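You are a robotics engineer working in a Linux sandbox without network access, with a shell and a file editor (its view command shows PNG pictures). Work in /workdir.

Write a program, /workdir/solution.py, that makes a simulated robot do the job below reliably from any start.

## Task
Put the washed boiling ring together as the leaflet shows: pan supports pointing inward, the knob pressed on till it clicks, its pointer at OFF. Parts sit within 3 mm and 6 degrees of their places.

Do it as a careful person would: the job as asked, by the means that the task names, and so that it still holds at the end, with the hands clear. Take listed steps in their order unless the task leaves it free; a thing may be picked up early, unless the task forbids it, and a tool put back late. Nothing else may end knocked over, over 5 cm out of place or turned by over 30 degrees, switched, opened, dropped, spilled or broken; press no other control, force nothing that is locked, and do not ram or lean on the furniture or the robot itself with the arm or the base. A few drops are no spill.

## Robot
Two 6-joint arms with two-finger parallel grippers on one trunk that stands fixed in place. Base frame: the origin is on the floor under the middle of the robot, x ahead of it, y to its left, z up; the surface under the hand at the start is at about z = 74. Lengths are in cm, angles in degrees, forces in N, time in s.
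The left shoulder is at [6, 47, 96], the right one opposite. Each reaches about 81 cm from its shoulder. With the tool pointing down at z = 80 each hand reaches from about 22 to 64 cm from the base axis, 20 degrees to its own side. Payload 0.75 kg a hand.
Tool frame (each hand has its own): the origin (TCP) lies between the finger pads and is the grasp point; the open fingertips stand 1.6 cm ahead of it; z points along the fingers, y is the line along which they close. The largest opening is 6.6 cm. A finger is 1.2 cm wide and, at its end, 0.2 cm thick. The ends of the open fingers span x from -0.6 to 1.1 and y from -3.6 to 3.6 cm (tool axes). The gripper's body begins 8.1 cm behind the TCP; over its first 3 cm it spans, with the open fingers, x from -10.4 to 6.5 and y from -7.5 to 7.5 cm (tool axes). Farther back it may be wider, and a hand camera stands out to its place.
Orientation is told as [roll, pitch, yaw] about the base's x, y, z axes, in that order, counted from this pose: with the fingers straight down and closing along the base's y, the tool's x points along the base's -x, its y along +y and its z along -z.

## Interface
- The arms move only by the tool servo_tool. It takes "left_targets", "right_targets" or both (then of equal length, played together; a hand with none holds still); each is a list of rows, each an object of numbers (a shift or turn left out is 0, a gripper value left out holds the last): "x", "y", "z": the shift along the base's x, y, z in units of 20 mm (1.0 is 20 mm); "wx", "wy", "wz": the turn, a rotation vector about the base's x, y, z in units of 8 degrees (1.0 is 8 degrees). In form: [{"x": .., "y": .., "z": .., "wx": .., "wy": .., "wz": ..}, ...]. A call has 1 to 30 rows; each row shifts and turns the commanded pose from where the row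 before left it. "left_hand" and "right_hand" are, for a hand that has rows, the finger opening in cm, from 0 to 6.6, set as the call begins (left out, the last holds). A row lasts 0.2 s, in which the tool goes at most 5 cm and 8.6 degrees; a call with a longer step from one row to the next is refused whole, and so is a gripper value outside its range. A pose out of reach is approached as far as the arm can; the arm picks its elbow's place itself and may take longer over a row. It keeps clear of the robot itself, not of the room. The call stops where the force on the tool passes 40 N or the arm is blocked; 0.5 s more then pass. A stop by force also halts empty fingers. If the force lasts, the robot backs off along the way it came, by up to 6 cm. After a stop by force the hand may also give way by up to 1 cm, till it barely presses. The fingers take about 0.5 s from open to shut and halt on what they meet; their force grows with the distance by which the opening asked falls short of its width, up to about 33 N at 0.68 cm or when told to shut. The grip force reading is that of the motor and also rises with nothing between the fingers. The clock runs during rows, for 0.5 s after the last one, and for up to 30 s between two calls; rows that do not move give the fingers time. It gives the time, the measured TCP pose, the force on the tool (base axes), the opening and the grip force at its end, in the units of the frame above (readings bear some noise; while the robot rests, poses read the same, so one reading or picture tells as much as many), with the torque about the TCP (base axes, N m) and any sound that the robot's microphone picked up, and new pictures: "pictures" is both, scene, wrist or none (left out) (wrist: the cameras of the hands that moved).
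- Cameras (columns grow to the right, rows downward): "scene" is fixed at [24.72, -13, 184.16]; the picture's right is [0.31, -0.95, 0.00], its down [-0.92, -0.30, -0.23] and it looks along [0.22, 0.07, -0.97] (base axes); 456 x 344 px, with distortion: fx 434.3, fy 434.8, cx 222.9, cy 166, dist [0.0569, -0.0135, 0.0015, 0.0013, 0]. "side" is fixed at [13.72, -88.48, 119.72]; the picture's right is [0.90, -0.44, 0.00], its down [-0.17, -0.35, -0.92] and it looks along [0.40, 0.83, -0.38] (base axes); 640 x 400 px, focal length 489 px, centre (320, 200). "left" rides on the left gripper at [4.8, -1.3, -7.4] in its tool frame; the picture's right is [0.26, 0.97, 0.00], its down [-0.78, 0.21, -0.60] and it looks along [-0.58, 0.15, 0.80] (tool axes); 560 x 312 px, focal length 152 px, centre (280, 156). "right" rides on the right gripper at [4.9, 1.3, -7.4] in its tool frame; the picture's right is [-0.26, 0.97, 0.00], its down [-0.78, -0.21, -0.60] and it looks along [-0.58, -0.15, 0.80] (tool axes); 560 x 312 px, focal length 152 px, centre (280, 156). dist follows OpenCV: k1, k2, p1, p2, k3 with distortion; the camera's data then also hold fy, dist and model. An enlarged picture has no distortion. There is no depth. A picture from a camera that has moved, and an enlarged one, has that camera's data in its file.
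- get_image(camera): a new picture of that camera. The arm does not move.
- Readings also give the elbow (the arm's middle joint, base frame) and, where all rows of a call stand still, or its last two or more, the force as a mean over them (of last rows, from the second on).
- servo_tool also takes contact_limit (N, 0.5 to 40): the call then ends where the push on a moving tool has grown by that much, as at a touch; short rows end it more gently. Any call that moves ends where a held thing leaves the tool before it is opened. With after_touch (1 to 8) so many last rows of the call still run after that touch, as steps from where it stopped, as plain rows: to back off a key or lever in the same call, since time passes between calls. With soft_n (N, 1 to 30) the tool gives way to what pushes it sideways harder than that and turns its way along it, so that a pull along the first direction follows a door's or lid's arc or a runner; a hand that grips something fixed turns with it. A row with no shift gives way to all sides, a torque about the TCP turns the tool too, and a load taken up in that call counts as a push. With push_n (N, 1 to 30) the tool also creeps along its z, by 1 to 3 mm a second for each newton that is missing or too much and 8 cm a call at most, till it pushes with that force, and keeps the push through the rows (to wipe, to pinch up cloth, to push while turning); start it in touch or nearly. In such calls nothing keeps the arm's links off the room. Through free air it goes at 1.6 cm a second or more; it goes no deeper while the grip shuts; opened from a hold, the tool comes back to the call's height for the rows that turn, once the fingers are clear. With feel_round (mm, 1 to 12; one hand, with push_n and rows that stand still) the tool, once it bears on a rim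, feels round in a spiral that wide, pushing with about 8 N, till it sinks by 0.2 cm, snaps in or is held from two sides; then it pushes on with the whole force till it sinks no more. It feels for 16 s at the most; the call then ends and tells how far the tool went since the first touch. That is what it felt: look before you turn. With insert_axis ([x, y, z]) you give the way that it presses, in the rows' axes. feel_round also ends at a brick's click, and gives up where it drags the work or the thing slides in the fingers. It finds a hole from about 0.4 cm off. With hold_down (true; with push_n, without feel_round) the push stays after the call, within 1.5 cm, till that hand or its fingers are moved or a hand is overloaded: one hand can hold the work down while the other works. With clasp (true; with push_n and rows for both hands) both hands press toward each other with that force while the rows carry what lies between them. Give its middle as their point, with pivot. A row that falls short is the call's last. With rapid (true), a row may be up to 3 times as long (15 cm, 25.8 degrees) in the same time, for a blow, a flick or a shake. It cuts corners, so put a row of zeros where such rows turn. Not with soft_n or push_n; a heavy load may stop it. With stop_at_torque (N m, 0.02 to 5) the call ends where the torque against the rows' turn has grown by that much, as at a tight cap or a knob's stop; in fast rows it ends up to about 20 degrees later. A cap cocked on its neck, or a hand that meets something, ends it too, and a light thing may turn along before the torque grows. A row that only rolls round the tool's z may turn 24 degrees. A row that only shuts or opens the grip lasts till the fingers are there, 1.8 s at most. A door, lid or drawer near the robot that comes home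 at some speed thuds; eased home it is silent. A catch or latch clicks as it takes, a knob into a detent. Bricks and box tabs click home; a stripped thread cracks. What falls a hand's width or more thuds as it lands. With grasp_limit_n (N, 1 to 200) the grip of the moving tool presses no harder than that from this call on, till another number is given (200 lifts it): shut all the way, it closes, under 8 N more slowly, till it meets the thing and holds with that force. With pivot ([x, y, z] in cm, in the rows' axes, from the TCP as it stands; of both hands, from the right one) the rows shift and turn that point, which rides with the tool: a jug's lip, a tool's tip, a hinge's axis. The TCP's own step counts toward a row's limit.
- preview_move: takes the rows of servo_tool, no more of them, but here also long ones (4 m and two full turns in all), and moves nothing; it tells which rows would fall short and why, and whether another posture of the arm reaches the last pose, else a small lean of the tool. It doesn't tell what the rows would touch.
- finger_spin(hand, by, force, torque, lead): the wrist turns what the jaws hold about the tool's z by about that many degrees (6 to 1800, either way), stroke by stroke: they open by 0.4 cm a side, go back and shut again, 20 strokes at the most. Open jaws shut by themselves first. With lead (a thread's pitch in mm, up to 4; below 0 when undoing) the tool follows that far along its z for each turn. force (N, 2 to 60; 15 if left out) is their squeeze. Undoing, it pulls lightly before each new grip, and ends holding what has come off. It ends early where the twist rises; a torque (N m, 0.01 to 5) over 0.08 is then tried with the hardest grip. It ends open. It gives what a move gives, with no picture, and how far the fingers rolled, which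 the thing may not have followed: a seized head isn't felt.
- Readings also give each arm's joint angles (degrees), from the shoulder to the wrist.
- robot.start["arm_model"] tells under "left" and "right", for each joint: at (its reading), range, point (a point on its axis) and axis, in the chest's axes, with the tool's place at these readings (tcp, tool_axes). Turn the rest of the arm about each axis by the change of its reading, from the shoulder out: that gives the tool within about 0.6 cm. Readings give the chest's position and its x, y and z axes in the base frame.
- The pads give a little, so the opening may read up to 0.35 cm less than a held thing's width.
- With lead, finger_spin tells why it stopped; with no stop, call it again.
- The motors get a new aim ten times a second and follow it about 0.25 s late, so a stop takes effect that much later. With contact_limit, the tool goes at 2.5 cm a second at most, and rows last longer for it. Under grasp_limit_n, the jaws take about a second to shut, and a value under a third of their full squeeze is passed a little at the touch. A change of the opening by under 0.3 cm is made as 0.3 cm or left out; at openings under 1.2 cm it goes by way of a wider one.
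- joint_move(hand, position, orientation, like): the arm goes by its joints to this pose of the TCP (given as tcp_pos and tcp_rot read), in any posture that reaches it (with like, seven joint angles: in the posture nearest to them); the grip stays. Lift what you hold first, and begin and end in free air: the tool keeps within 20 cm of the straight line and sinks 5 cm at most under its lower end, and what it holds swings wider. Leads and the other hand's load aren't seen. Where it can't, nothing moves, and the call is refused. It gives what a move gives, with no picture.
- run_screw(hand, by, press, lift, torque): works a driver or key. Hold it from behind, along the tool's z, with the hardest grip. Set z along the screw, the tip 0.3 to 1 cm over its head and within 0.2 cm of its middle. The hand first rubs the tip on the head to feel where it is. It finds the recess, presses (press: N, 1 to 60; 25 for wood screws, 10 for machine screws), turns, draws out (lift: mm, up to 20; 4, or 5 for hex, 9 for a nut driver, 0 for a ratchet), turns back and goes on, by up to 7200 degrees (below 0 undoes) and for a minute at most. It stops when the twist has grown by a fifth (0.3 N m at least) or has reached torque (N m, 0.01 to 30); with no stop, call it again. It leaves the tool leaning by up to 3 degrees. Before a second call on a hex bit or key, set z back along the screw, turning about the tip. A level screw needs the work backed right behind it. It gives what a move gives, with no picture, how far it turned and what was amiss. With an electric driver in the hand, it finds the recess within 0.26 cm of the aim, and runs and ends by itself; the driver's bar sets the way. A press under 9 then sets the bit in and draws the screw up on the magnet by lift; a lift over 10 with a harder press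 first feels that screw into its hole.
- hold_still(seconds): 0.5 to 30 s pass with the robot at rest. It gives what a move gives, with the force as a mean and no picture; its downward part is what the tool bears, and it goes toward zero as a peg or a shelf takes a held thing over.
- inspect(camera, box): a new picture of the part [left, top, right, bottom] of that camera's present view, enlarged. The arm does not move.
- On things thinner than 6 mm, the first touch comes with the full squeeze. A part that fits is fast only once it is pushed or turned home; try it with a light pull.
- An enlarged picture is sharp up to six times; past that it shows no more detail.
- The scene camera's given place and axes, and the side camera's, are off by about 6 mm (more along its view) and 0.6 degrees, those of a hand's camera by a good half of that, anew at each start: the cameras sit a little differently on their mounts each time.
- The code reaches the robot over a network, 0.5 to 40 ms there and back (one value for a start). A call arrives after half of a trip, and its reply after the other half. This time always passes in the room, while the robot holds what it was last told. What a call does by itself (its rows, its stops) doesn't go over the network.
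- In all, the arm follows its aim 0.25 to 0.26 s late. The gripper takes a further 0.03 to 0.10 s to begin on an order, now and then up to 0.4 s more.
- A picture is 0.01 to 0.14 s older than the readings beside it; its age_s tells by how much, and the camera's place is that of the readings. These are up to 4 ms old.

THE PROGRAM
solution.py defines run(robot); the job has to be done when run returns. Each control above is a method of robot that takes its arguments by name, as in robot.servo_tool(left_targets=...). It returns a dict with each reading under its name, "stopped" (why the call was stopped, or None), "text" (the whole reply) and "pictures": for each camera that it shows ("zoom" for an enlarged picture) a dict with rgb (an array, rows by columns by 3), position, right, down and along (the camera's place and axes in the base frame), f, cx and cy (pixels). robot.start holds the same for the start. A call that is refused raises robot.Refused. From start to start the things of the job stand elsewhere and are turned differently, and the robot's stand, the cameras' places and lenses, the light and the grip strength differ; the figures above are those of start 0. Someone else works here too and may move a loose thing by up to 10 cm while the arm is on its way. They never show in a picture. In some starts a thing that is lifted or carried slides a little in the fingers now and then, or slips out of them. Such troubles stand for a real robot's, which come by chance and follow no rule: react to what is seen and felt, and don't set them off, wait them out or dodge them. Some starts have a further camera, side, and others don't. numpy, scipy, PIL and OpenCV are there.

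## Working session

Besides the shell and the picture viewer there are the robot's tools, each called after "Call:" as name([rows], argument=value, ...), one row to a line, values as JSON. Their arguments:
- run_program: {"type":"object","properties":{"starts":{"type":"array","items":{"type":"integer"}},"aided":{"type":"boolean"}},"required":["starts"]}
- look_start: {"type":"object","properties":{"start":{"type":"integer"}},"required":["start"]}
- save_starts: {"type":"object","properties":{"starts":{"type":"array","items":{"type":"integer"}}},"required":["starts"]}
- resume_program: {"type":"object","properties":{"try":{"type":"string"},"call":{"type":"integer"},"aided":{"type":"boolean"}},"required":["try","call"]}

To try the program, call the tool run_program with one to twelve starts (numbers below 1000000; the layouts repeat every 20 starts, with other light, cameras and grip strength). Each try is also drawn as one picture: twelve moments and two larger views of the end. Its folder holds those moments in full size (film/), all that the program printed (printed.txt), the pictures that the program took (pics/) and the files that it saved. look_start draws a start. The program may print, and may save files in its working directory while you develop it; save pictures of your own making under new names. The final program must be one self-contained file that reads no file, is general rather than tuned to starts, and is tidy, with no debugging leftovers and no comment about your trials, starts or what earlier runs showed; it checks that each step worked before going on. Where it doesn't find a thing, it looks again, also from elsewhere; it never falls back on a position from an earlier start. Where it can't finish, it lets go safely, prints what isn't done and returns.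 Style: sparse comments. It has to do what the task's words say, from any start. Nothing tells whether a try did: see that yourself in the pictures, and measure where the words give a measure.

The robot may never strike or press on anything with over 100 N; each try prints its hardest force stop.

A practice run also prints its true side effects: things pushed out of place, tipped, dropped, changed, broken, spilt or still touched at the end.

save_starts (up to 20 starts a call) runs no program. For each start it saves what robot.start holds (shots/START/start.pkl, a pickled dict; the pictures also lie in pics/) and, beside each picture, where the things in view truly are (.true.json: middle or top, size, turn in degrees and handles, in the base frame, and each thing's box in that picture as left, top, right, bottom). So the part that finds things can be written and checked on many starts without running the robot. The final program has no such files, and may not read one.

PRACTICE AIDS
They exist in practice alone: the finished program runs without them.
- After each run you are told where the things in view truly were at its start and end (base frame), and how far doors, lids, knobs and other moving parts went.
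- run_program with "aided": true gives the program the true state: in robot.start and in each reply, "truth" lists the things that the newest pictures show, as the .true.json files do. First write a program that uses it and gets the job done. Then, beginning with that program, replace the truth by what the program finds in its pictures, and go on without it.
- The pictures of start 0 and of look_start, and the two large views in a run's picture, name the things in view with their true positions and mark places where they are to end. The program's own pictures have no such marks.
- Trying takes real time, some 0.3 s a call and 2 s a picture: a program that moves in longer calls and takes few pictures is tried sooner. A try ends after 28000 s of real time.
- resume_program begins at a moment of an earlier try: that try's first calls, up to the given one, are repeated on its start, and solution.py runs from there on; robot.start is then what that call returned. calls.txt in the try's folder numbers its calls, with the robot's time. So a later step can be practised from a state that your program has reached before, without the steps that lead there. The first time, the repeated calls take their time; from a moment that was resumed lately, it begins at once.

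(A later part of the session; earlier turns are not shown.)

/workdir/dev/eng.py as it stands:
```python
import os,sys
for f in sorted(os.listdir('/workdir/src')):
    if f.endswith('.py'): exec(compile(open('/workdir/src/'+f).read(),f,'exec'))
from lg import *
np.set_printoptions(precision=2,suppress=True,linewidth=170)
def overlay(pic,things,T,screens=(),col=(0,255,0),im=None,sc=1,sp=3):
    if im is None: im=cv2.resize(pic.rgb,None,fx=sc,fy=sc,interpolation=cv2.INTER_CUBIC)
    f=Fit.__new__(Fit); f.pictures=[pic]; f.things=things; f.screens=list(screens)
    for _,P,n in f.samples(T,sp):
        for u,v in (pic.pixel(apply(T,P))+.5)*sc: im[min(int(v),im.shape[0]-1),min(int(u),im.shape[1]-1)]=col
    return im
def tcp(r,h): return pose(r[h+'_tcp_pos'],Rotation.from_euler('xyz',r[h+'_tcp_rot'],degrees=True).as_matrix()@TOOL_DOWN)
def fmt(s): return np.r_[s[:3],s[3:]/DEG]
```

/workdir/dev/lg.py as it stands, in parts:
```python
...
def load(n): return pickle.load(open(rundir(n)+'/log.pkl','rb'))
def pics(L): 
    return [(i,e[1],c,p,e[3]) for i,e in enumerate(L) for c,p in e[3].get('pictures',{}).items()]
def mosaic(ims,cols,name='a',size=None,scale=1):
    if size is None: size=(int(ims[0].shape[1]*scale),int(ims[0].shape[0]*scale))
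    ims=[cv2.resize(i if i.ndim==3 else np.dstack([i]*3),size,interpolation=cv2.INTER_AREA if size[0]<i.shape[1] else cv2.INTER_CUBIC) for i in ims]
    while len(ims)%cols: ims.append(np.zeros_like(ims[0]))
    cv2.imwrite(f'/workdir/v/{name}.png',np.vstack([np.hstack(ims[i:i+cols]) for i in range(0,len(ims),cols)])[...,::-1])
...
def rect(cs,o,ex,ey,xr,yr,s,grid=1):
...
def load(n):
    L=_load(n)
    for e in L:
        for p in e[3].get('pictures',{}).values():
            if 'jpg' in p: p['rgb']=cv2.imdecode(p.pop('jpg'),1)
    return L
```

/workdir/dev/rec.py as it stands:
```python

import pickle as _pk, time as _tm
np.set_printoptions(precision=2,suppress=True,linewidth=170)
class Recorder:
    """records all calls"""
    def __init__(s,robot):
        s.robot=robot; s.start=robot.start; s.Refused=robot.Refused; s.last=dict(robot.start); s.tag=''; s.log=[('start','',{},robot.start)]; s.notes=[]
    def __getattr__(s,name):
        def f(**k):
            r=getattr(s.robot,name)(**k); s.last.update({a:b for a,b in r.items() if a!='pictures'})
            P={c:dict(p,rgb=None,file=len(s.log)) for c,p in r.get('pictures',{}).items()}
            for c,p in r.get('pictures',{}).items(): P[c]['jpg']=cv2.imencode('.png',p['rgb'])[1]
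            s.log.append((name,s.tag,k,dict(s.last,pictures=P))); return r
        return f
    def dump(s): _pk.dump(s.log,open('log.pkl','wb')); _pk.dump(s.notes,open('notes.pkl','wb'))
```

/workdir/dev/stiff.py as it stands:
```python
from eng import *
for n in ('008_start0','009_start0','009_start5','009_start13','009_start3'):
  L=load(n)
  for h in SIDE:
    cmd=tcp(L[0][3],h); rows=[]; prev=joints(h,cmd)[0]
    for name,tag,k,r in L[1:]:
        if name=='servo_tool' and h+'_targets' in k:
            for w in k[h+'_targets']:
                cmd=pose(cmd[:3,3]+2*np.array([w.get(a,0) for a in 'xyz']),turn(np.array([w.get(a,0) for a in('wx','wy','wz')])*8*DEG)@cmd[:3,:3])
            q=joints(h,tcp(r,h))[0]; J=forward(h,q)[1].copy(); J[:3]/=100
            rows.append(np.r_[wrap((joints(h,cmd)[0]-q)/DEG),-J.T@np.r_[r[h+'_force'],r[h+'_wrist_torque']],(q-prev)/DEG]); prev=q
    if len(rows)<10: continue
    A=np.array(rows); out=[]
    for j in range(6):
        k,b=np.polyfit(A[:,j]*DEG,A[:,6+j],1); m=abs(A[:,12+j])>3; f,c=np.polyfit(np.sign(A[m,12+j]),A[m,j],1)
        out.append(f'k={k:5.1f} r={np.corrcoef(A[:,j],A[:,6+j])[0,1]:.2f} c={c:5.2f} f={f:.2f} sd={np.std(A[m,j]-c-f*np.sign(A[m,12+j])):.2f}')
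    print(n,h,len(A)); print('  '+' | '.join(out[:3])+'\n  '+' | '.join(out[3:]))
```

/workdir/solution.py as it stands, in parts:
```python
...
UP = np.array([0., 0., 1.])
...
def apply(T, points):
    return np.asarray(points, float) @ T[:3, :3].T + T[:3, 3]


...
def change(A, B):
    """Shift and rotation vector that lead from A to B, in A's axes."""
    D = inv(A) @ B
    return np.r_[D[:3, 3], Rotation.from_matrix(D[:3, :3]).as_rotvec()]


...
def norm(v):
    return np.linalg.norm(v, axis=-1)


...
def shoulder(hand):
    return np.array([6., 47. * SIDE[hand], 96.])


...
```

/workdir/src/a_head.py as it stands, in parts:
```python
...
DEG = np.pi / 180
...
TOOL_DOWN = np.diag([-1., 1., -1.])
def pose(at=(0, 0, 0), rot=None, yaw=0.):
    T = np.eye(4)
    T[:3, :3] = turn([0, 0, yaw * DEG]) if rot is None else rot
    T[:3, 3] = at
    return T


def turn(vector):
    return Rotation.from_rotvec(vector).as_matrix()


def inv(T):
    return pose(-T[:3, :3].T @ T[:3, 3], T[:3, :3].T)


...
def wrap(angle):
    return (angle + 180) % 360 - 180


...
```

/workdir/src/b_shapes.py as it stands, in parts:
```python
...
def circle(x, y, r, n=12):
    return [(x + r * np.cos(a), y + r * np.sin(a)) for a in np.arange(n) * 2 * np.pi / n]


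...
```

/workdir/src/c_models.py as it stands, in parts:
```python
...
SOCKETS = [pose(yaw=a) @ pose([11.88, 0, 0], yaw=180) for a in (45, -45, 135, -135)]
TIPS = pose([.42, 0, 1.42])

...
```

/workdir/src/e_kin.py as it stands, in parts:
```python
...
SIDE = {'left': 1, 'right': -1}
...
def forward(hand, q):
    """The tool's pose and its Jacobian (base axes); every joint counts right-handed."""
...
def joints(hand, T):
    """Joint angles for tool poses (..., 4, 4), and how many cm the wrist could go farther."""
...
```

```bash
cd /workdir/dev; sed -i 's/if len(rows)<10: continue/if len(rows)<10 or np.ptp(np.array(rows)[:,12:],axis=0).min()<8: continue/' stiff.py; python stiff.py
```

```text
009_start0 left 32
  k= 48.7 r=0.46 c=-0.36 f=-0.11 sd=0.36 | k= 12.1 r=0.25 c=-0.73 f=0.45 sd=0.64 | k=-25.5 r=-0.23 c= 0.56 f=-0.21 sd=1.20
  k=  3.8 r=0.53 c= 0.95 f=0.14 sd=0.93 | k= 36.4 r=0.47 c=-0.91 f=-0.69 sd=1.28 | k= -0.7 r=-0.26 c=-0.67 f=-0.34 sd=0.77
009_start0 right 32
  k= 13.0 r=0.17 c= 0.22 f=0.15 sd=0.31 | k= 23.0 r=0.44 c=-0.52 f=0.48 sd=0.77 | k= 24.8 r=0.20 c= 0.56 f=0.34 sd=1.17
  k= -0.3 r=-0.08 c=-0.77 f=0.86 sd=2.07 | k= -0.2 r=-0.00 c=-0.87 f=0.33 sd=1.27 | k=  0.2 r=0.16 c= 0.58 f=0.08 sd=1.82
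009_start5 left 35
  k= 33.6 r=0.24 c=-0.35 f=-0.12 sd=0.24 | k= 28.9 r=0.62 c=-0.70 f=0.46 sd=0.60 | k=-30.8 r=-0.23 c= 0.27 f=-0.06 sd=0.94
  k=  2.7 r=0.27 c= 0.73 f=-0.08 sd=0.84 | k= 30.4 r=0.43 c=-0.48 f=-0.39 sd=1.22 | k=  1.5 r=0.67 c=-0.63 f=-0.18 sd=0.90
009_start5 right 34
  k=  3.6 r=0.06 c= 0.31 f=-0.07 sd=0.46 | k=  2.3 r=0.05 c=-0.47 f=0.41 sd=0.62 | k= 11.0 r=0.12 c= 0.52 f=0.08 sd=1.32
  k=  0.7 r=0.14 c=-1.04 f=0.73 sd=1.48 | k=  8.9 r=0.13 c=-0.91 f=0.03 sd=1.42 | k= -0.4 r=-0.32 c= 0.96 f=-0.41 sd=1.67
009_start13 left 35
  k= 16.0 r=0.22 c=-0.34 f=-0.15 sd=0.53 | k= 22.3 r=0.48 c=-0.44 f=0.43 sd=0.45 | k=-23.6 r=-0.18 c=-0.10 f=-0.22 sd=0.80
  k=  1.1 r=0.12 c= 0.64 f=-0.05 sd=0.93 | k= 26.2 r=0.33 c=-0.25 f=-0.54 sd=0.86 | k=  0.2 r=0.09 c=-0.50 f=-0.22 sd=0.91
009_start13 right 34
  k= 12.0 r=0.16 c= 0.38 f=-0.10 sd=0.50 | k=-27.2 r=-0.47 c=-0.51 f=0.39 sd=0.76 | k= 25.6 r=0.24 c= 0.52 f=0.16 sd=1.52
  k=  0.6 r=0.11 c=-1.11 f=0.65 sd=1.54 | k=  4.7 r=0.06 c=-0.93 f=-0.05 sd=1.47 | k= -0.6 r=-0.44 c= 0.95 f=-0.36 sd=1.76
009_start3 left 35
  k= 23.5 r=0.21 c=-0.35 f=-0.14 sd=0.37 | k= 19.9 r=0.39 c=-0.42 f=0.65 sd=0.46 | k= -4.7 r=-0.03 c=-0.07 f=0.08 sd=0.90
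  k=  4.6 r=0.34 c= 0.73 f=-0.08 sd=0.77 | k= 36.4 r=0.39 c=-0.52 f=-0.61 sd=0.97 | k= -0.8 r=-0.31 c=-0.68 f=-0.07 sd=0.86
009_start3 right 34
  k= 14.5 r=0.17 c= 0.31 f=-0.09 sd=0.43 | k=-15.0 r=-0.26 c=-0.40 f=0.50 sd=0.74 | k= 20.2 r=0.21 c= 0.23 f=0.17 sd=1.61
  k=  1.0 r=0.17 c=-0.99 f=0.61 sd=1.35 | k=  1.9 r=0.02 c=-0.72 f=-0.05 sd=1.45 | k= -0.9 r=-0.56 c= 0.95 f=-0.31 sd=1.53
```

```bash
cd /workdir/dev; cat > t3.py <<'E'
from eng import *
n='009_start5';h='right'; L=load(n)
cmd=tcp(L[0][3],h); prev=joints(h,cmd)[0]; t0=0
for i,(name,tag,k,r) in enumerate(L[1:],1):
    if name=='servo_tool' and h+'_targets' in k:
        for w in k[h+'_targets']:
            cmd=pose(cmd[:3,3]+2*np.array([w.get(a,0) for a in 'xyz']),turn(np.array([w.get(a,0) for a in('wx','wy','wz')])*8*DEG)@cmd[:3,:3])
        q=joints(h,tcp(r,h))[0]; J=forward(h,q)[1].copy(); J[:3]/=100
        print(len(k[h+'_targets']),round(r['time']-L[i-1][3]['time'],1),((q-prev)/DEG).round().astype(int),wrap((joints(h,cmd)[0]-q)/DEG),-J.T@np.r_[r[h+'_force'],r[h+'_wrist_torque']],cmd[:3,3]-r[h+'_tcp_pos'],Rotation.from_matrix(cmd[:3,:3]@tcp(r,h)[:3,:3].T).as_rotvec()/DEG); prev=q
print(L[5][3]['text'])
E
python t3.py | cut -c1-175
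```

```text
23 5.2 [-74 -58  55   1   3 -74] [ 1.45 -0.39  1.49 -1.03 -1.14  1.41] [-0.12  0.03  1.48 -0.14  0.93 -0.02] [-0.09  0.03 -0.68] [-1.   0.2 -0.1]
30 6.5 [ 48  71 -56   6 -37 119] [-0.37  0.65 -1.27  1.28  0.25 -0.67] [ 0.02 -0.6  -2.47  0.14 -1.89  0.03] [0.35 0.27 0.19] [1.1  0.22 0.12]
1 0.8 [0 0 0 0 0 0] [-0.37  0.62 -1.2   1.28  0.21 -0.67] [-0.05 -0.9  -2.83  0.17 -2.06  0.05] [0.34 0.26 0.18] [1.1  0.22 0.12]
24 5.3 [ 16   0  17 -17 -37 -93] [ 0.5  -1.17 -0.07 -3.15 -0.21  3.09] [-0.49 -1.05  1.58 -0.09  1.01 -0.06] [0.04 0.23 1.43] [ 0.85 -1.66 -0.46]
20 4.6 [  1 -17  29 -37  -2 -79] [ 0.11 -0.76  1.3  -7.13 -2.33  7.12] [-0.41 -1.05  1.38  0.07  0.69 -0.06] [0.06 0.28 0.6 ] [ 2.14 -2.01  0.56]
19 4.3 [-14   9 -19  63   6 -35] [ 0.   -0.02  0.9   0.43 -3.3  -0.02] [-0.38  0.16 -1.71  0.09 -1.06  0.05] [0.49 0.11 0.09] [ 1.42 -1.81 -1.  ]
13 3.2 [-18  23 -48  17  45  45] [ 0.39 -0.9   1.53 -0.32 -2.22 -0.32] [-1.79 -1.1  -2.8   0.25 -2.45  0.03] [0.12 0.26 0.13] [ 0.11 -1.45 -0.56]
22 4.9 [ 25 -15  23 -29  -2  82] [ 0.44 -0.85 -0.85 -0.92  0.49  1.1 ] [ 0.23  0.13  2.98 -0.03  2.28  0.  ] [0.04 0.19 1.24] [ 0.36 -1.29 -0.48]
14 3.4 [-12 -18  40  26 -37 -51] [ 0.67 -0.79  0.35 -1.83 -1.69  2.07] [ 0.7  -1.14  1.38  0.07  1.    0.07] [0.16 0.12 0.49] [-0.04 -1.69 -0.84]
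30 6.5 [  5  28 -53 -22  24 123] [-0.16  0.6  -1.43  0.79  0.62 -0.51] [-0.46 -0.98 -2.72 -0.08 -1.93 -0.03] [0.2  0.25 0.25] [0.61 0.14 0.3 ]
5 1.6 [ 1  3 -6 -2  3 13] [-0.25  0.35 -0.98  1.3   0.21 -0.94] [-0.23 -1.27 -3.32 -0.04 -2.5  -0.04] [0.12 0.26 0.28] [1.   0.18 0.56]
8 2.1 [  2  -3   2   3   5 -28] [-0.07 -1.26 -0.39  0.74  0.37 -0.68] [0.56 0.47 3.34 0.07 3.1  0.04] [-0.12  0.12  1.59] [ 1.28 -0.71  0.6 ]
9 2.4 [-13   6   0  30   5  -5] [-0.18  0.96 -1.84  0.86  1.34 -0.72] [-0.55 -0.34 -1.69  0.4  -1.48  0.03] [0.09 0.19 0.21] [0.81 0.16 1.11]
30 6.5 [   9    0   -5  -15    7 -123] [ 0.49 -1.23  1.28 -1.14 -1.93 -0.21] [-0.95 -1.43 -2.48  0.04 -1.82 -0.01] [0.11 0.21 0.49] [ 0.19 -2.17 -0.02]
17 3.9 [  5   0  -4 -10   4 -61] [ 0.22 -2.42  3.91 -0.22 -4.16 -0.68] [-0.67 -0.17 -0.41 -0.26 -0.44 -0.01] [0.08 0.21 0.44] [ 1.63 -2.19 -0.08]
16 3.8 [ 20  -6  29 -54 -34  28] [-0.13 -1.94  1.89 -2.91 -2.89  2.78] [-0.71 -0.82  2.27  0.22  1.91 -0.06] [0.38 0.22 1.51] [ 2.82 -2.34  0.6 ]
30 6.5 [ -5  -6  -5  25  20 123] [-0.02 -1.03 -0.93 -0.38  0.17  0.83] [ 0.21 -1.61 -0.57  0.01  0.35  0.  ] [0.3  0.22 1.57] [ 1.61 -1.2  -0.79]
13 3.1 [-1 -2 -3  9  8 45] [-0.41 -0.83 -1.31  0.8   0.53 -0.22] [ 0.15 -1.86 -0.56  0.09  0.56  0.04] [0.25 0.16 1.47] [ 1.74 -0.22 -0.3 ]
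30 6.6 [  -9    3   -6   15   -2 -121] [ 0.25 -0.22  0.48 -1.12 -1.53  0.44] [-0.27 -0.47 -1.84  0.07 -1.58 -0.01] [0.33 0.16 0.  ] [ 0.23 -1.57 -0.33]
24 5.3 [ -6   4  -5   8  -1 -87] [-0.13 -1.43  2.81  0.59 -3.85 -0.71] [-0.69 -0.24 -1.64 -0.02 -1.58  0.  ] [0.28 0.19 0.14] [ 1.98 -1.6  -0.52]
30 6.6 [  1   0   9 -14  -6 122] [ 0.58 -1.08  0.39 -1.34 -0.67  1.13] [-0.06  0.13  2.27 -0.13  1.83 -0.02] [-0.01  0.19  0.89] [ 0.16 -1.71 -0.32]
2 0.9 [0 0 0 0 0 0] [ 0.57 -1.03  0.13 -1.34 -0.45  1.13] [ 0.48  0.45  2.25  0.06  1.67 -0.03] [0.02 0.21 0.98] [ 0.16 -1.71 -0.32]
6 1.7 [ -3   0   0   6 -17  19] [ 0.23  0.11  0.13 -0.81 -0.4   0.79] [-0.28  1.05  0.68 -0.04  0.06  0.05] [ 0.03  0.05 -0.16] [-0.26 -0.34 -0.36]
15 3.6 [  6 -28  55   0 -38 -14] [ 0.7  -0.46  0.12 -4.7  -0.97  4.94] [-0.22 -0.79  1.75  0.    0.77  0.04] [-0.01  0.29  0.5 ] [ 0.49 -1.27 -0.29]
28 6.2 [  17   38  -66  -39   55 -103] [ 0.23 -1.12  2.43 -1.52 -3.1   1.91] [ 1.28 -1.05 -2.89 -0.34 -2.34 -0.02] [0.08 0.32 0.16] [ 1.71 -1.63  0.56]
30 6.5 [-13 -17  25  14 -20 121] [ 0.22 -1.08 -0.15 -1.29 -0.1   1.74] [-0.94 -0.11  2.87  0.08  2.05  0.02] [0.21 0.11 1.3 ] [ 1.04 -1.48 -0.89]
12 2.9 [-4 -6  8  3 -6 42] [-0.2  -0.9  -0.29  0.07  0.02  0.24] [-0.09 -0.46  2.27  0.07  1.52 -0.03] [ 0.24 -0.01  1.06] [ 1.   -0.7  -0.43]
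18 4.2 [ -2   8 -13  30   1 -66] [ 0.12  0.11 -0.24 -0.95 -0.72  0.65] [-0.51 -0.56 -2.54  0.15 -1.58  0.04] [0.3  0.11 0.12] [ 0.06 -0.93 -0.36]
7 1.9 [  4   3 -10 -10  21  19] [ 0.37  0.23 -0.6  -0.96  0.01  0.84] [ 0.42 -0.22 -1.96  0.12 -1.53 -0.03] [0.08 0.21 0.12] [-0.22 -0.71 -0.31]
20 4.6 [ -9   0  17  15 -32 -74] [ 0.34 -1.71  1.08 -1.21 -2.54  1.33] [ 0.55 -0.65  2.26  0.01  1.51  0.06] [0.31 0.14 1.5 ] [ 1.32 -2.55 -1.03]
23 5.2 [ 19   0 -16 -42  40  85] [ 0.36 -0.87 -0.73 -0.94  0.33  0.94] [ 0.16 -1.42 -0.1  -0.13  0.71 -0.04] [0.07 0.21 1.38] [ 1.04 -1.48 -0.52]
9 2.3 [-15   5  -4  22 -25 -32] [ 0.49  0.2  -0.44 -1.73 -1.17  1.54] [-0.3  -0.45 -2.49 -0.01 -2.    0.02] [0.25 0.43 0.33] [ 0.43 -1.58 -0.53]
30 6.6 [-59 -82  66   1  51 -14] [ 1.72 -0.58  1.95 -1.27 -1.27  1.94] [-0.12  0.12  1.35 -0.27  0.87 -0.03] [-0.21  0.04 -0.87] [-1.2  0.4 -0.4]
2 0.9 [0 0 0 0 0 0] [ 1.74 -0.58  1.75 -1.22 -1.28  1.97] [-0.13  0.02  1.31 -0.21  0.94 -0.02] [-0.15  0.05 -0.77] [-1.2  0.2 -0.4]
taken
```

```bash
cd /workdir/dev; cat > stiff.py <<'E'
from eng import *
for n in ('009_start0','009_start5','009_start13','009_start3'):
  L=load(n)
  for h in SIDE:
    cmd=tcp(L[0][3],h); prev=joints(h,cmd)[0]; X=[];Y=[];W=[]
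    for i,(name,tag,k,r) in enumerate(L):
        if name=='servo_tool' and h+'_targets' in k:
            for w in k[h+'_targets']:
                cmd=pose(cmd[:3,3]+2*np.array([w.get(a,0) for a in 'xyz']),turn(np.array([w.get(a,0) for a in('wx','wy','wz')])*8*DEG)@cmd[:3,:3])
            if i+1<len(L) and L[i+1][0]=='servo_tool' and h+'_targets' in L[i+1][2]: continue
            T=tcp(r,h); q=joints(h,T)[0]; J=forward(h,q)[1]; Ji=np.linalg.inv(J); d=(q-prev)/DEG; prev=q
            X.append(np.c_[np.eye(6),np.diag(np.sign(d)),Ji[:,:3]/DEG,Ji[:,3:]@T[:3,:3]]); Y.append(wrap((joints(h,cmd)[0]-q)/DEG)); W.append(abs(d)>4)
    X,Y,W=map(np.array,(X,Y,W)); p=np.linalg.lstsq(X[W],Y[W],rcond=None)[0]; res=(Y-X@p)
    print(n[4:],h,'c',p[:6],'f',p[6:12],'off',p[12:],'sd',np.array([res[W[:,j],j].std() for j in range(6)]),L[0][3][h+'_tcp_rot'],L[0][3][h+'_tcp_pos'])
E
python stiff.py
```

```text
start0 left c [-0.27 -1.04 -0.44  0.16 -0.1  -0.14] f [0.07 0.75 0.45 0.18 0.17 0.08] off [ 0.17  0.2  -0.71 -1.05  0.49 -0.14] sd [0.12 0.4  0.32 0.2  0.25 0.21] [0.8, 0.4, -0.2] [27.55, 8.71, 106.31]
start0 right c [-0.04 -0.75 -0.83  0.05  0.23 -0.01] f [0.12 0.55 0.58 0.22 0.22 0.03] off [-0.13 -0.12 -0.82  1.01  0.67 -0.01] sd [0.11 0.43 0.2  0.2  0.21 0.2 ] [-0.6, 0.4, 0.3] [31.82, -15.38, 104.51]
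start5 left c [-0.19 -0.97 -0.52  0.07  0.05 -0.12] f [0.06 0.61 0.44 0.19 0.19 0.19] off [-0.01  0.16 -0.6  -0.84  0.64 -0.12] sd [0.12 0.43 0.24 0.23 0.21 0.27] [0.7, 0.5, -0.1] [31.42, 16.2, 105.4]
start5 right c [ 0.14 -0.98 -0.43  0.   -0.18  0.12] f [0.06 0.55 0.38 0.22 0.26 0.06] off [ 0.09 -0.09 -0.88  1.09  0.57  0.12] sd [0.14 0.37 0.29 0.23 0.26 0.27] [-0.7, 0.2, 0.3] [27.58, -8.46, 105.25]
start13 left c [-0.2  -1.14 -0.41  0.05  0.04 -0.09] f [0.06 0.54 0.24 0.26 0.26 0.21] off [ 0.14  0.08 -0.68 -0.86  0.7  -0.09] sd [0.28 0.4  0.24 0.31 0.21 0.34] [0.6, 0.5, -0.1] [31.29, 16.48, 106.46]
start13 right c [ 0.24 -1.08 -0.58 -0.07  0.04  0.13] f [0.04 0.55 0.5  0.11 0.26 0.1 ] off [ 0.11 -0.12 -0.98  1.13  0.56  0.13] sd [0.19 0.48 0.38 0.29 0.25 0.33] [-0.9, 0.5, 0.3] [27.23, -9.55, 106.59]
start3 left c [-0.01 -0.85 -0.67  0.02 -0.03  0.  ] f [0.07 0.72 0.54 0.19 0.15 0.27] off [-0.07  0.   -0.65 -0.87  0.54  0.  ] sd [0.17 0.45 0.27 0.23 0.19 0.18] [0.7, 0.5, -0.1] [25.95, 12.72, 109.76]
start3 right c [ 0.18 -1.   -0.45 -0.03 -0.12  0.16] f [0.05 0.63 0.48 0.2  0.27 0.19] off [ 0.13 -0.07 -0.83  1.02  0.62  0.16] sd [0.13 0.43 0.26 0.26 0.24 0.29] [-0.8, 0.4, 0.3] [28.13, -6.25, 106.06]
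```

```bash
cd /workdir/dev; cat > t3.py <<'E'
from eng import *
n='008_start0';h='right'; L=load(n)
cmd=tcp(L[0][3],h); cmd=pose(cmd[:3,3]+[.13,.12,.82],TOOL_DOWN); prev=joints(h,cmd)[0]; pc=prev
for i,(name,tag,k,r) in enumerate(L[1:],1):
    if name=='servo_tool' and h+'_targets' in k:
        for w in k[h+'_targets']:
            cmd=pose(cmd[:3,3]+2*np.array([w.get(a,0) for a in 'xyz']),turn(np.array([w.get(a,0) for a in('wx','wy','wz')])*8*DEG)@cmd[:3,:3])
    q=joints(h,tcp(r,h))[0]; qc=joints(h,cmd)[0]
    if i<62: print(name[:5],len(k.get(h+'_targets',[])),(qc-pc)/DEG,(q-prev)/DEG,wrap((qc-q)/DEG))
    prev=q; pc=qc
print(len(L)); print([e[3]['text'] for e in L if e[0]=='servo_tool'][3])
E
python t3.py | cut -c1-175
```

```text
servo 8 [ -4.84  18.52  -3.1   -9.17 -24.29  -1.7 ] [ -4.75  18.32  -1.07  -8.84 -24.74  -2.17] [-0.08  0.21 -2.03 -0.33  0.46  0.48]
hold_ 0 [0. 0. 0. 0. 0. 0.] [-0.03  0.13 -0.08  0.07 -0.13 -0.05] [-0.05  0.08 -1.96 -0.4   0.59  0.53]
hold_ 0 [0. 0. 0. 0. 0. 0.] [ 0.01  0.01 -0.02 -0.08 -0.05  0.04] [-0.07  0.07 -1.94 -0.32  0.64  0.48]
hold_ 0 [0. 0. 0. 0. 0. 0.] [-0.06  0.04 -0.19  0.09  0.06 -0.11] [-0.01  0.03 -1.75 -0.41  0.58  0.59]
hold_ 0 [0. 0. 0. 0. 0. 0.] [ 0.03  0.1  -0.12 -0.1  -0.03  0.16] [-0.04 -0.07 -1.63 -0.31  0.61  0.44]
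hold_ 0 [0. 0. 0. 0. 0. 0.] [-0.03  0.03 -0.04 -0.01 -0.14 -0.02] [-0.01 -0.11 -1.59 -0.31  0.75  0.46]
servo 3 [-0.34  0.57 -0.95  0.08  0.32 -0.42] [-0.26  0.43 -0.79 -0.02  0.25 -0.3 ] [-0.09  0.03 -1.74 -0.21  0.82  0.34]
servo 3 [-0.33  0.58 -0.97  0.08  0.34 -0.41] [-0.29  0.63 -1.06 -0.01  0.32 -0.34] [-0.13 -0.02 -1.65 -0.12  0.84  0.27]
servo 3 [-0.33  0.58 -0.99  0.08  0.35 -0.41] [-0.44  0.46 -0.92  0.1   0.39 -0.53] [-0.02  0.1  -1.72 -0.13  0.8   0.39]
servo 3 [-0.33  0.59 -1.01  0.08  0.36 -0.41] [-0.21  0.56 -0.91  0.05  0.32 -0.28] [-0.13  0.13 -1.81 -0.11  0.84  0.27]
servo 3 [ 0.33 -0.59  1.01 -0.08 -0.36  0.41] [-0.01 -0.01  0.04 -0.   -0.03 -0.  ] [ 0.2  -0.45 -0.84 -0.19  0.51  0.68]
servo 3 [ 0.33 -0.58  0.99 -0.08 -0.35  0.41] [ 0.4   0.02  1.14 -0.27 -0.49  0.76] [ 0.13 -1.05 -0.99  0.01  0.66  0.33]
servo 3 [ 0.33 -0.58  0.97 -0.08 -0.34  0.41] [ 0.39 -0.17  1.09 -0.07 -0.3   0.43] [ 0.08 -1.46 -1.11 -0.01  0.62  0.3 ]
servo 3 [ 0.34 -0.57  0.95 -0.08 -0.32  0.42] [ 0.23 -0.53  0.92 -0.07 -0.33  0.41] [ 0.18 -1.5  -1.08 -0.02  0.63  0.31]
servo 3 [ 0.33  0.58 -0.98 -0.03  0.44  0.27] [ 0.42 -0.05  0.01 -0.05 -0.06  0.33] [ 0.09 -0.87 -2.07  0.    1.13  0.25]
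servo 3 [ 0.32  0.59 -1.   -0.03  0.45  0.26] [ 0.33  0.08 -1.12 -0.03  0.53  0.28] [ 0.08 -0.36 -1.94  0.01  1.05  0.24]
servo 3 [ 0.32  0.6  -1.02 -0.02  0.46  0.26] [ 0.28  0.09 -0.98 -0.04  0.38  0.25] [ 0.12  0.16 -1.98  0.02  1.13  0.24]
servo 3 [ 0.31  0.61 -1.04 -0.02  0.47  0.25] [ 0.33  0.53 -0.86  0.07  0.42  0.15] [ 0.1   0.24 -2.16 -0.07  1.18  0.34]
servo 3 [-0.31 -0.61  1.04  0.02 -0.47 -0.25] [ 0.01  0.    0.19 -0.08 -0.12  0.07] [-0.22 -0.38 -1.32  0.04  0.82  0.02]
servo 3 [-0.32 -0.6   1.02  0.02 -0.46 -0.26] [-0.3  -0.07  0.85  0.03 -0.39 -0.19] [-0.23 -0.91 -1.14  0.03  0.76 -0.05]
servo 3 [-0.32 -0.59  1.    0.03 -0.45 -0.26] [-0.29 -0.02  0.91 -0.06 -0.42 -0.14] [-0.26 -1.49 -1.05  0.11  0.73 -0.17]
servo 3 [-0.33 -0.58  0.98  0.03 -0.44 -0.27] [-0.38 -0.66  1.17  0.04 -0.44 -0.42] [-0.2  -1.41 -1.24  0.1   0.73 -0.03]
servo 3 [ 0.   -0.2  -0.46  0.04  0.65 -0.11] [ 0.05 -0.2  -0.09 -0.07  0.22  0.03] [-0.25 -1.41 -1.61  0.21  1.15 -0.17]
servo 3 [ 0.   -0.19 -0.47  0.04  0.65 -0.11] [-0.   -0.19 -0.03  0.    0.69 -0.24] [-0.24 -1.41 -2.05  0.26  1.11 -0.05]
servo 3 [ 0.   -0.18 -0.49  0.04  0.66 -0.11] [-0.04 -0.09 -0.55  0.06  0.77 -0.16] [-0.2  -1.5  -1.98  0.24  1.    0.  ]
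servo 3 [ 0.   -0.17 -0.5   0.04  0.66 -0.11] [ 0.   -0.25 -0.54 -0.04  0.57 -0.1 ] [-0.2  -1.41 -1.95  0.32  1.09 -0.01]
servo 3 [ 0.    0.17  0.5  -0.04 -0.66  0.11] [-0.02 -0.07 -0.03  0.06 -0.26 -0.06] [-0.18 -1.17 -1.42  0.22  0.68  0.16]
servo 3 [ 0.    0.18  0.49 -0.04 -0.66  0.11] [ 0.01  0.02  0.14 -0.04 -0.58  0.05] [-0.19 -1.01 -1.07  0.22  0.61  0.22]
servo 3 [ 0.    0.19  0.47 -0.04 -0.65  0.11] [ 0.03 -0.04  0.43 -0.05 -0.66  0.11] [-0.22 -0.78 -1.03  0.22  0.62  0.22]
servo 3 [ 0.    0.2   0.46 -0.04 -0.65  0.11] [-0.05 -0.01  0.58  0.03 -0.62  0.13] [-0.17 -0.57 -1.15  0.16  0.6   0.21]
servo 2 [-0.84  5.96 -4.28  0.02 -1.78 -0.58] [-0.88  5.09 -3.16  0.02 -1.93 -0.29] [-0.13  0.29 -2.26  0.15  0.74 -0.08]
servo 3 [-0.1   1.28 -2.49  0.1   1.18 -0.31] [ 0.02  1.29 -2.56 -0.    0.75 -0.27] [-0.24  0.28 -2.19  0.26  1.17 -0.12]
servo 3 [-0.1  -0.43  0.85 -0.01 -0.43 -0.03] [-0.12  0.05 -0.08  0.08 -0.04 -0.05] [-0.22 -0.2  -1.26  0.16  0.78 -0.1 ]
servo 3 [-0.   -0.51  1.   -0.03 -0.48  0.08] [-0.03 -0.06  1.17 -0.01 -0.56 -0.06] [-0.19 -0.65 -1.43  0.14  0.86  0.05]
servo 3 [ 0.02 -0.03 -0.95  0.06  0.98 -0.14] [ 0.03  0.01 -0.14 -0.03  0.61 -0.08] [-0.19 -0.69 -2.24  0.24  1.22 -0.01]
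servo 3 [ 0.02  0.32 -1.48  0.07  1.15 -0.17] [-0.01 -0.07 -1.53  0.08  1.17 -0.18] [-0.15 -0.31 -2.19  0.23  1.2  -0.01]
servo 2 [ 1.01 -8.18 14.   -0.6  -5.59  2.08] [ 0.66 -6.94 12.55 -0.35 -4.86  1.72] [ 0.19 -1.55 -0.73 -0.02  0.48  0.36]
servo 3 [ 0.18 -0.16 -1.57  0.11  1.73 -0.13] [ 0.23 -0.32 -0.25  0.08  1.14 -0.  ] [ 0.14 -1.39 -2.05  0.01  1.07  0.24]
servo 3 [-0.05  0.52 -1.95  0.12  1.41 -0.31] [ 0.01  0.02 -1.84 -0.07  1.42 -0.03] [ 0.08 -0.89 -2.16  0.2   1.05 -0.05]
servo 3 [ 0.01  0.14  0.5  -0.05 -0.63  0.13] [ 0.01 -0.02 -0.03 -0.01 -0.09  0.01] [ 0.08 -0.73 -1.62  0.16  0.5   0.07]
servo 3 [ 0.    0.08  0.69 -0.06 -0.76  0.14] [ 0.03 -0.02  0.02  0.01 -0.77  0.03] [ 0.06 -0.63 -0.95  0.09  0.52  0.18]
servo 3 [-0.05 -0.39  1.55 -0.09 -1.15  0.16] [-0.   -0.05  1.79 -0.02 -1.38  0.17] [ 0.01 -0.96 -1.19  0.02  0.75  0.18]
servo 2 [ 0.69  2.89 -8.35  0.29  5.5  -0.26] [ 0.77  1.57 -7.22  0.04  5.08 -0.11] [-0.07  0.35 -2.32  0.27  1.17  0.02]
servo 3 [ 0.01  0.95 -1.78  0.05  0.83 -0.13] [ 0.    1.   -1.97  0.05  0.97 -0.07] [-0.07  0.3  -2.14  0.27  1.02 -0.04]
servo 3 [ 0.01 -0.08  0.24 -0.01 -0.15  0.04] [-0.02 -0.02 -0.01  0.07 -0.05 -0.05] [-0.04  0.24 -1.89  0.19  0.93  0.04]
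servo 3 [ 0.   -0.12  0.33 -0.01 -0.21  0.04] [ 0.02 -0.03  0.07 -0.09 -0.1   0.06] [-0.06  0.15 -1.62  0.26  0.81  0.03]
servo 3 [ 0.01 -0.13  0.36 -0.02 -0.22  0.05] [ 0.01  0.05 -0.06 -0.    0.02  0.01] [-0.05 -0.03 -1.2   0.25  0.57  0.07]
servo 3 [ 0.   -0.18  0.42 -0.02 -0.24  0.05] [-0.03 -0.03  0.42  0.06 -0.33  0.01] [-0.02 -0.18 -1.21  0.17  0.66  0.1 ]
49
time: 23.8
left_tcp_pos: [27.53, 8.7, 106.36]
left_tcp_rot: [0.7, 0.6, -0.2]
left_force: [-0.6, 1.1, -0.4]
left_wrist_torque: [-0.05, -0.03, 0.02]
left_finger_gap: 6.6
left_grip_force: 0.0
left_joint angles: [60.6, 17.0, 0.0, 66.5, 0.2, 97.5, 60.4]
left_elbow: [13.11, 34.39, 122.92]
right_tcp_pos: [44.91, -12.19, 91.98]
right_tcp_rot: [0.1, -11.7, 0.3]
right_force: [-7.4, -7.0, -1.5]
right_wrist_torque: [0.09, -0.18, -0.02]
right_finger_gap: 6.6
right_grip_force: 0.2
right_joint angles: [44.9, 30.0, 0.0, 74.4, -8.8, 67.4, 47.4]
right_elbow: [20.3, -32.81, 119.0]
right joints allow a turn about the tool's z of: [120.0, -220.0]
chest position: [-0.0, 0.02, 95.97]
chest axes: [[1.0, 0.0, 0.0], [0.0, 1.0, 0.0], [0.0, 0.0, 1.0]]
```

```bash
cd /workdir; cat > src/f_arm.py <<'E'


# ---------------------------------------------------------------- the arms

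PLAY = np.array([.15, .75, .42, .15, .2, .15]) * DEG
SAG = np.array([0, -.9, -.6, 0, 0, 0]) * DEG
OPEN = 6.6


class Trouble(Exception):
    """A step didn't work out."""


class Arm:
    """Moves the fingertips by joint angles, making up for the joints' offsets and for their friction."""

    def __init__(self, robot, hand):
        self.robot, self.hand, self.reply = robot, hand, robot.start
        self.offsets, self.bias = np.zeros(6), SAG.copy()
        self.aim = self.read() + self.bias

    def read(self):
        rot = Rotation.from_euler('xyz', self.reply[self.hand + '_tcp_rot'], degrees=True).as_matrix()
        return joints(self.hand, pose(self.reply[self.hand + '_tcp_pos'], rot @ TOOL_DOWN))[0]

    def angles(self):
        return self.read() + self.offsets

    def tips(self):
        return forward(self.hand, self.angles())[0] @ TIPS

    def gap(self):
        return self.reply[self.hand + '_finger_gap']

    def solve(self, tips):
        return joints(self.hand, tips @ inv(TIPS))[0]

    def send(self, aims, speed=3., gap=None, **options):
        rows = []
        for aim in aims:
            A, B = forward(self.hand, self.aim)[0], forward(self.hand, aim)[0]
            swing = Rotation.from_matrix(B[:3, :3] @ A[:3, :3].T).as_rotvec() / DEG
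            step = np.r_[(B - A)[:3, 3] / 2, swing / 8]
            count = int(max(norm(step[:3]) * 2 / speed, norm(step[3:]))) + 1
            rows += [dict(zip(('x', 'y', 'z', 'wx', 'wy', 'wz'), map(float, step / count)))] * count
            self.aim = aim
        if gap is not None:
            options[self.hand + '_hand'] = float(np.clip(gap, 0, OPEN))
        for i in range(0, len(rows), 30):
            self.reply = self.robot.servo_tool(**{self.hand + '_targets': rows[i:i + 30]}, **options)
            if self.reply['stopped']:
                self.aim = self.read() + self.bias
                raise Trouble(f"the {self.hand} arm stopped: {self.reply['stopped']}")

    def follow(self, path, speed=3., gap=None, touching=False):
        """Goes through these joint angles; a joint that turns back first has its play taken up."""
        start = last = self.read()
        aims, slack, way = [], self.aim - start - self.bias, np.zeros(6)
        for goal in np.array(path) - self.offsets:
            moving = abs(goal - last) > .04 * DEG
            way = np.where(moving, np.sign(goal - last), way)
            slack = np.where(moving, way * PLAY, slack)
            if not aims:
                aims.append(last + self.bias + slack)
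            last = np.where(moving, goal, last)
            aims.append(last + self.bias + slack)
        self.send(aims + aims[-1:], speed, gap)
        if not touching:
            now = self.read()
            lag = self.aim - now
            self.bias = np.where(abs(now - start) > .2 * DEG, lag - way * PLAY,
                                 np.clip(self.bias, lag - PLAY, lag + PLAY))

    def settle(self, goal, tolerance=.06, point=(0, 0, 0), tries=6):
        """Corrects until this point of the hand is where the goal has it; the height counts less."""
        for _ in range(tries):
            miss = apply(goal, point) - apply(self.tips(), point)
            if norm(miss * [1, 1, .5]) < tolerance and norm(change(goal, self.tips())[3:]) < .8 * DEG:
                break
            self.follow([self.solve(goal)])
        return norm(miss)
E
sed -i 's/TIPS = pose(\[.42, 0, 1.42\])/TIPS = pose([.36, 0, 1.5])/' src/c_models.py
cat > dev/mk.sh <<'E'
#!/bin/bash
# usage: mk.sh [extra files]; builds solution.py from src plus the given dev files
cd /workdir; cat src/*.py > solution.py; for f in "$@"; do cat dev/$f >> solution.py; done
E
chmod +x dev/mk.sh
cat > dev/x1.py <<'E'
def run(robot):
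    R=Recorder(robot); rng=np.random.RandomState(3); A={h:Arm(R,h) for h in SIDE}
    def go(a,T,**k):
        q0=a.angles(); q1=a.solve(T); n=int(max(1,abs(q1-q0).max()/DEG/5)); a.follow([q0+(q1-q0)*t for t in np.arange(1,n+1)/n],**k)
    try:
        a=A['right']; go(A['left'],pose([20,50,106],TOOL_DOWN))
        for yaw in (-26,64,19):
            go(a,pose([42,-24,93],turn(UP*yaw*DEG)@TOOL_DOWN)); R.tag='g'; R.inspect(camera='side',box=[150,0,520,231])
        for h,p,lean in (('right',[50,-9,91],15),('right',[55,2,92],40),('left',[50,-5,91],42),('left',[40,25,85],0)):
            a=A[h]; v=np.array(p)-shoulder(h); b=np.arctan2(v[1],v[0])
            T=pose(p,turn(np.array([np.sin(b),-np.cos(b),0])*lean*DEG)@turn(UP*b)@TOOL_DOWN)
            go(a,pose([0,0,4])@T); print(h,'big',a.tips()[:3,3]-p-[0,0,4],joints(h,T@inv(TIPS))[1])
            for k in range(10):
                G=pose(rng.randn(3)*[.3,.3,.3]+[0,0,2*(k%2==0)])@T; out=[]
                for i in range(5):
                    a.follow([a.solve(G)],speed=1.5); e=(a.tips()-G)[:3,3]; out.append(f'{norm(e[:2]):.2f}/{e[2]:+.2f}')
                    if norm(e*[1,1,.5])<.04: break
                print('  ',' '.join(out))
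            if h=='right' and lean==40: go(a,pose([20,-50,106],TOOL_DOWN))
        a=A['left']; T=pose([48,38,76],TOOL_DOWN); go(a,pose([0,0,9])@T,gap=0); go(a,T); a.settle(T)
        for z in (75,74.5,74,73.5,73,72.5,72,71,70):
            G=pose([48,38,z],TOOL_DOWN); a.send([a.solve(G)+a.bias]*2,speed=1); print(z,a.tips()[:3,3],a.reply['left_force'],a.reply['left_wrist_torque'],(a.aim-a.read()-a.bias)/DEG)
            if a.reply['left_force'][2]>18: break
        go(a,pose([0,0,9])@T)
    except Trouble as e: print(e)
    finally: R.dump()
E
dev/mk.sh rec.py x1.py
```

```text
(no output)
```

Call:
run_program(starts=[0], aided=true)

```text
start 0: the program ran to its end; ended at 276 s after 207 calls; force stops 0; side effects: none; picture: runs/010_start0/film.png
truly, at the start (base frame, cm): boiling ring body middle [44.8, -9.1, 78.5], turned -89.0 degrees; pan support middle [28.4, -41.1, 78.1], turned -100.0 degrees; pan support middle [38.0, -41.7, 78.1], turned -81.0 degrees; pan support middle [47.1, -38.2, 78.1], turned -98.0 degrees; pan support middle [67.6, -39.5, 78.1], turned -84.0 degrees; drip dish middle [37.2, 25.7, 74.9], turned -109.0 degrees; burner head middle [57.1, 15.7, 76.5], turned -91.0 degrees; large flame crown middle [33.5, -29.4, 75.1], turned -89.0 degrees; burner cover ring middle [58.0, -31.0, 74.4], turned -86.0 degrees; small flame crown middle [59.5, 26.3, 75.7], turned -118.0 degrees; burner cap middle [68.3, 26.9, 74.8], turned -84.0 degrees; gas knob middle [47.7, -28.0, 75.1], turned -88.0 degrees
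truly, at the end (base frame, cm): boiling ring body middle [44.8, -9.1, 78.5], turned -89.0 degrees; pan support middle [28.4, -41.1, 78.1], turned -100.0 degrees; pan support middle [38.0, -41.7, 78.1], turned -81.0 degrees; pan support middle [47.1, -38.2, 78.1], turned -98.0 degrees; pan support middle [67.6, -39.5, 78.1], turned -84.0 degrees; drip dish middle [37.2, 25.7, 74.9], turned -109.0 degrees; burner head middle [57.1, 15.7, 76.5], turned -91.0 degrees; large flame crown middle [33.5, -29.4, 75.1], turned -89.0 degrees; burner cover ring middle [58.0, -31.0, 74.4], turned -86.0 degrees; small flame crown middle [59.5, 26.3, 75.7], turned -118.0 degrees; burner cap middle [68.3, 26.9, 74.8], turned -84.0 degrees; gas knob middle [47.7, -28.0, 75.1], turned -88.0 degrees; black tray middle [88.0, 43.0, 75.2], turned -90.0 degrees; red tea towel middle [88.9, 44.7, 76.9], its own corners [[85.9, 43.6, 74.5], [86.8, 31.9, 74.8], [84.5, 48.2, 78.5], [84.0, 61.2, 76.3]], 19% lying open
9 0.06/+0.14 0.06/+0.10 0.06/-0.01
   0.08/-0.11 0.05/-0.30 0.12/-0.08 0.10/-0.24 0.08/+0.19
   0.26/-0.54 0.28/+0.43 0.08/+0.08 0.13/-0.02 0.11/-0.01
   0.15/+0.06 0.04/+0.03 0.09/+0.01 0.17/-0.37 0.07/+0.05
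right big [ 0.01 -0.03  0.46] 3.396360222771378
   0.10/+0.02 0.04/-0.16 0.03/-0.13 0.04/-0.07 0.05/-0.02
   0.12/-0.20 0.12/-0.23 0.06/+0.21 0.09/+0.09 0.04/+0.12
   0.05/-0.05 0.11/+0.07 0.01/+0.26 0.20/+0.36 0.07/-0.15
   0.14/+0.35 0.10/-0.60 0.08/-0.04 0.09/+0.04 0.06/+0.03
   0.12/+0.06 0.03/+0.06 0.12/+0.12 0.02/+0.12 0.04/+0.27
   0.11/+0.02 0.07/-0.09 0.01/-0.07
   0.02/-0.39 0.09/+0.29 0.06/+0.09 0.10/+0.10 0.07/-0.09
   0.01/+0.19 0.04/-0.08 0.07/-0.04 0.08/+0.05 0.15/+0.00
   0.02/-0.26 0.02/+0.01
   0.07/-0.14 0.15/+0.23 0.13/-0.21 0.02/+0.21 0.14/-0.21
left big [ 0.16  0.16 -1.57] 5.424407804545005
   0.39/-0.57 0.01/-0.05
   0.10/+0.59 0.09/-0.10 0.16/+0.16 0.14/-0.61 0.13/+0.04
   0.09/-0.89 0.31/+0.62 0.39/-0.38 0.14/+0.37 0.08/-0.15
   0.07/+0.00 0.03/+0.11 0.03/-0.16 0.09/-0.05 0.19/+0.41
   0.01/-0.38 0.08/+0.10 0.21/+0.33 0.23/-0.24 0.27/+0.34
   0.05/+0.21 0.06/-0.14 0.06/+0.10 0.05/-0.16 0.02/-0.04
   0.06/-0.47 0.06/+0.01 0.06/+0.02 0.06/+0.07 0.12/-0.20
   0.02/+0.45 0.06/-0.02 0.06/-0.11 0.06/-0.09 0.05/-0.13
   0.11/-0.36 0.08/-0.10 0.02/+0.08 0.15/+0.22 0.06/+0.19
   0.13/+0.23 0.04/-0.06 0.07/-0.01 0.25/+0.16 0.31/-0.74
left big [ 0.29 -0.34  0.58] 18.406707999094593
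   0.08/+0.03 0.06/-0.02 0.08/+0.02 0.15/-0.04 0.04/-0.03
   0.17/-0.12 0.18/+0.10 0.02/-0.03
   0.07/+0.02 0.03/-0.01
   0.10/-0.00 0.16/-0.04 0.13/-0.00 0.17/+0.06 0.18/-0.08
   0.04/+0.10 0.05/+0.00 0.04/-0.01 0.05/-0.02 0.14/-0.09
   0.13/+0.02 0.05/-0.03 0.17/-0.05 0.08/-0.01 0.02/-0.09
   0.16/+0.08 0.14/-0.08 0.13/+0.10 0.08/-0.08 0.06/-0.01
   0.06/-0.01 0.03/+0.03
   0.02/+0.12 0.03/-0.11 0.13/+0.07 0.03/+0.02
   0.12/+0.02 0.08/-0.03 0.09/+0.02 0.04/-0.02 0.04/-0.03
75 [48.39 37.9  75.77] [0.7, 0.6, 3.0] [0.07, 0.19, -0.01] [ 0.05  1.12 -0.19 -0.11  0.38  0.12]
74.5 [48.35 37.9  75.23] [0.2, 0.4, 3.1] [0.05, 0.16, -0.02] [ 0.05  1.09 -0.23 -0.08  0.36  0.11]
74 [48.33 37.9  74.79] [-0.7, 0.3, 3.4] [0.12, 0.21, -0.04] [ 0.06  1.2  -0.31 -0.08  0.32  0.11]
73.5 [48.33 37.91 74.23] [-0.8, -0.4, 3.0] [0.08, 0.2, -0.02] [ 0.05  1.14 -0.34 -0.08  0.42  0.1 ]
73 [48.32 37.91 74.1 ] [-2.8, 1.4, 13.5] [0.06, 0.36, -0.03] [ 0.05  1.66 -0.4  -0.08 -0.04  0.1 ]
72.5 [48.34 37.92 74.07] [-10.3, 2.6, 22.8] [0.11, 0.55, -0.07] [-0.    2.33 -0.52  0.03 -0.48  0.07]
```

```bash
cd /workdir/dev; cat > t3.py <<'E'
from eng import *
import sys
n=sys.argv[1]; L=load(n); C=np.full((3*300,4*400,3),255,np.uint8)
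segs=[]
for h in ('right','left'):
  cmd=tcp(L[0][3],h); cmd=pose(cmd[:3,3]+[0,0,.75],TOOL_DOWN); prev=joints(h,cmd)[0]; pc=prev
  for i,(name,tag,k,r) in enumerate(L[1:],1):
    if name=='servo_tool' and h+'_targets' in k:
        for w in k[h+'_targets']:
            cmd=pose(cmd[:3,3]+2*np.array([w.get(a,0) for a in 'xyz']),turn(np.array([w.get(a,0) for a in('wx','wy','wz')])*8*DEG)@cmd[:3,:3])
        q=joints(h,tcp(r,h))[0]; qc=joints(h,cmd)[0]
        if abs(q-prev).max()>12*DEG: segs.append([])
        segs[-1].append(np.r_[(q-prev),(qc-q),qc-pc]/DEG); prev=q; pc=qc
segs=[np.array(s) for s in segs if len(s)>20]
for c,s in enumerate(segs[:4]):
    for r,js in enumerate(((0,3),(1,),(2,4))):
      for j,col in zip(js,((255,0,0),(0,0,255))):
        o=np.array([c*400+200,r*300+150]); m=np.median(s[:,6+j]); cv2.line(C,(o[0],o[1]-140),(o[0],o[1]+140),(180,)*3)
        for y in np.arange(-1,1.1,.5): cv2.line(C,(o[0]-190,int(o[1]-y*120)),(o[0]+190,int(o[1]-y*120)),(210,)*3)
        m=(np.percentile(s[:,6+j],10)+np.percentile(s[:,6+j],90))/2
        for row in s: cv2.circle(C,(int(o[0]+np.clip(row[j],-1.8,1.8)*100),int(o[1]-(row[6+j]-m)*120)),2,col,-1)
cv2.imwrite('/workdir/v/a.png',C[...,::-1])
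E
python t3.py 010_start0; cat > t4.py <<'E'
from eng import *
L=load('010_start0'); ims=[]
for (i,tag,c,p,r),(ex,ey) in zip(pics(L),((0,2),(1,2),(0,2))):
    T=tcp(r,'right')@TIPS; a=T[:3,0] if abs(T[:3,0]@p['right'])>abs(T[:3,1]@p['right']) else T[:3,1]; print(a@p['right'],T[:3,0]@p['right'],T[:3,1]@p['right'])
    ims.append(rect([p],T[:3,3],a,-T[:3,2],(-14,14),(-2,28),18))
mosaic(ims,3,'b')
E
python t4.py
```

```text
-0.9517892591655349 -0.30671303989832965 -0.9517892591655349
0.9666112549774857 -0.25623220618803283 0.9666112549774857
0.968413644754115 0.24833533656544154 0.968413644754115
```

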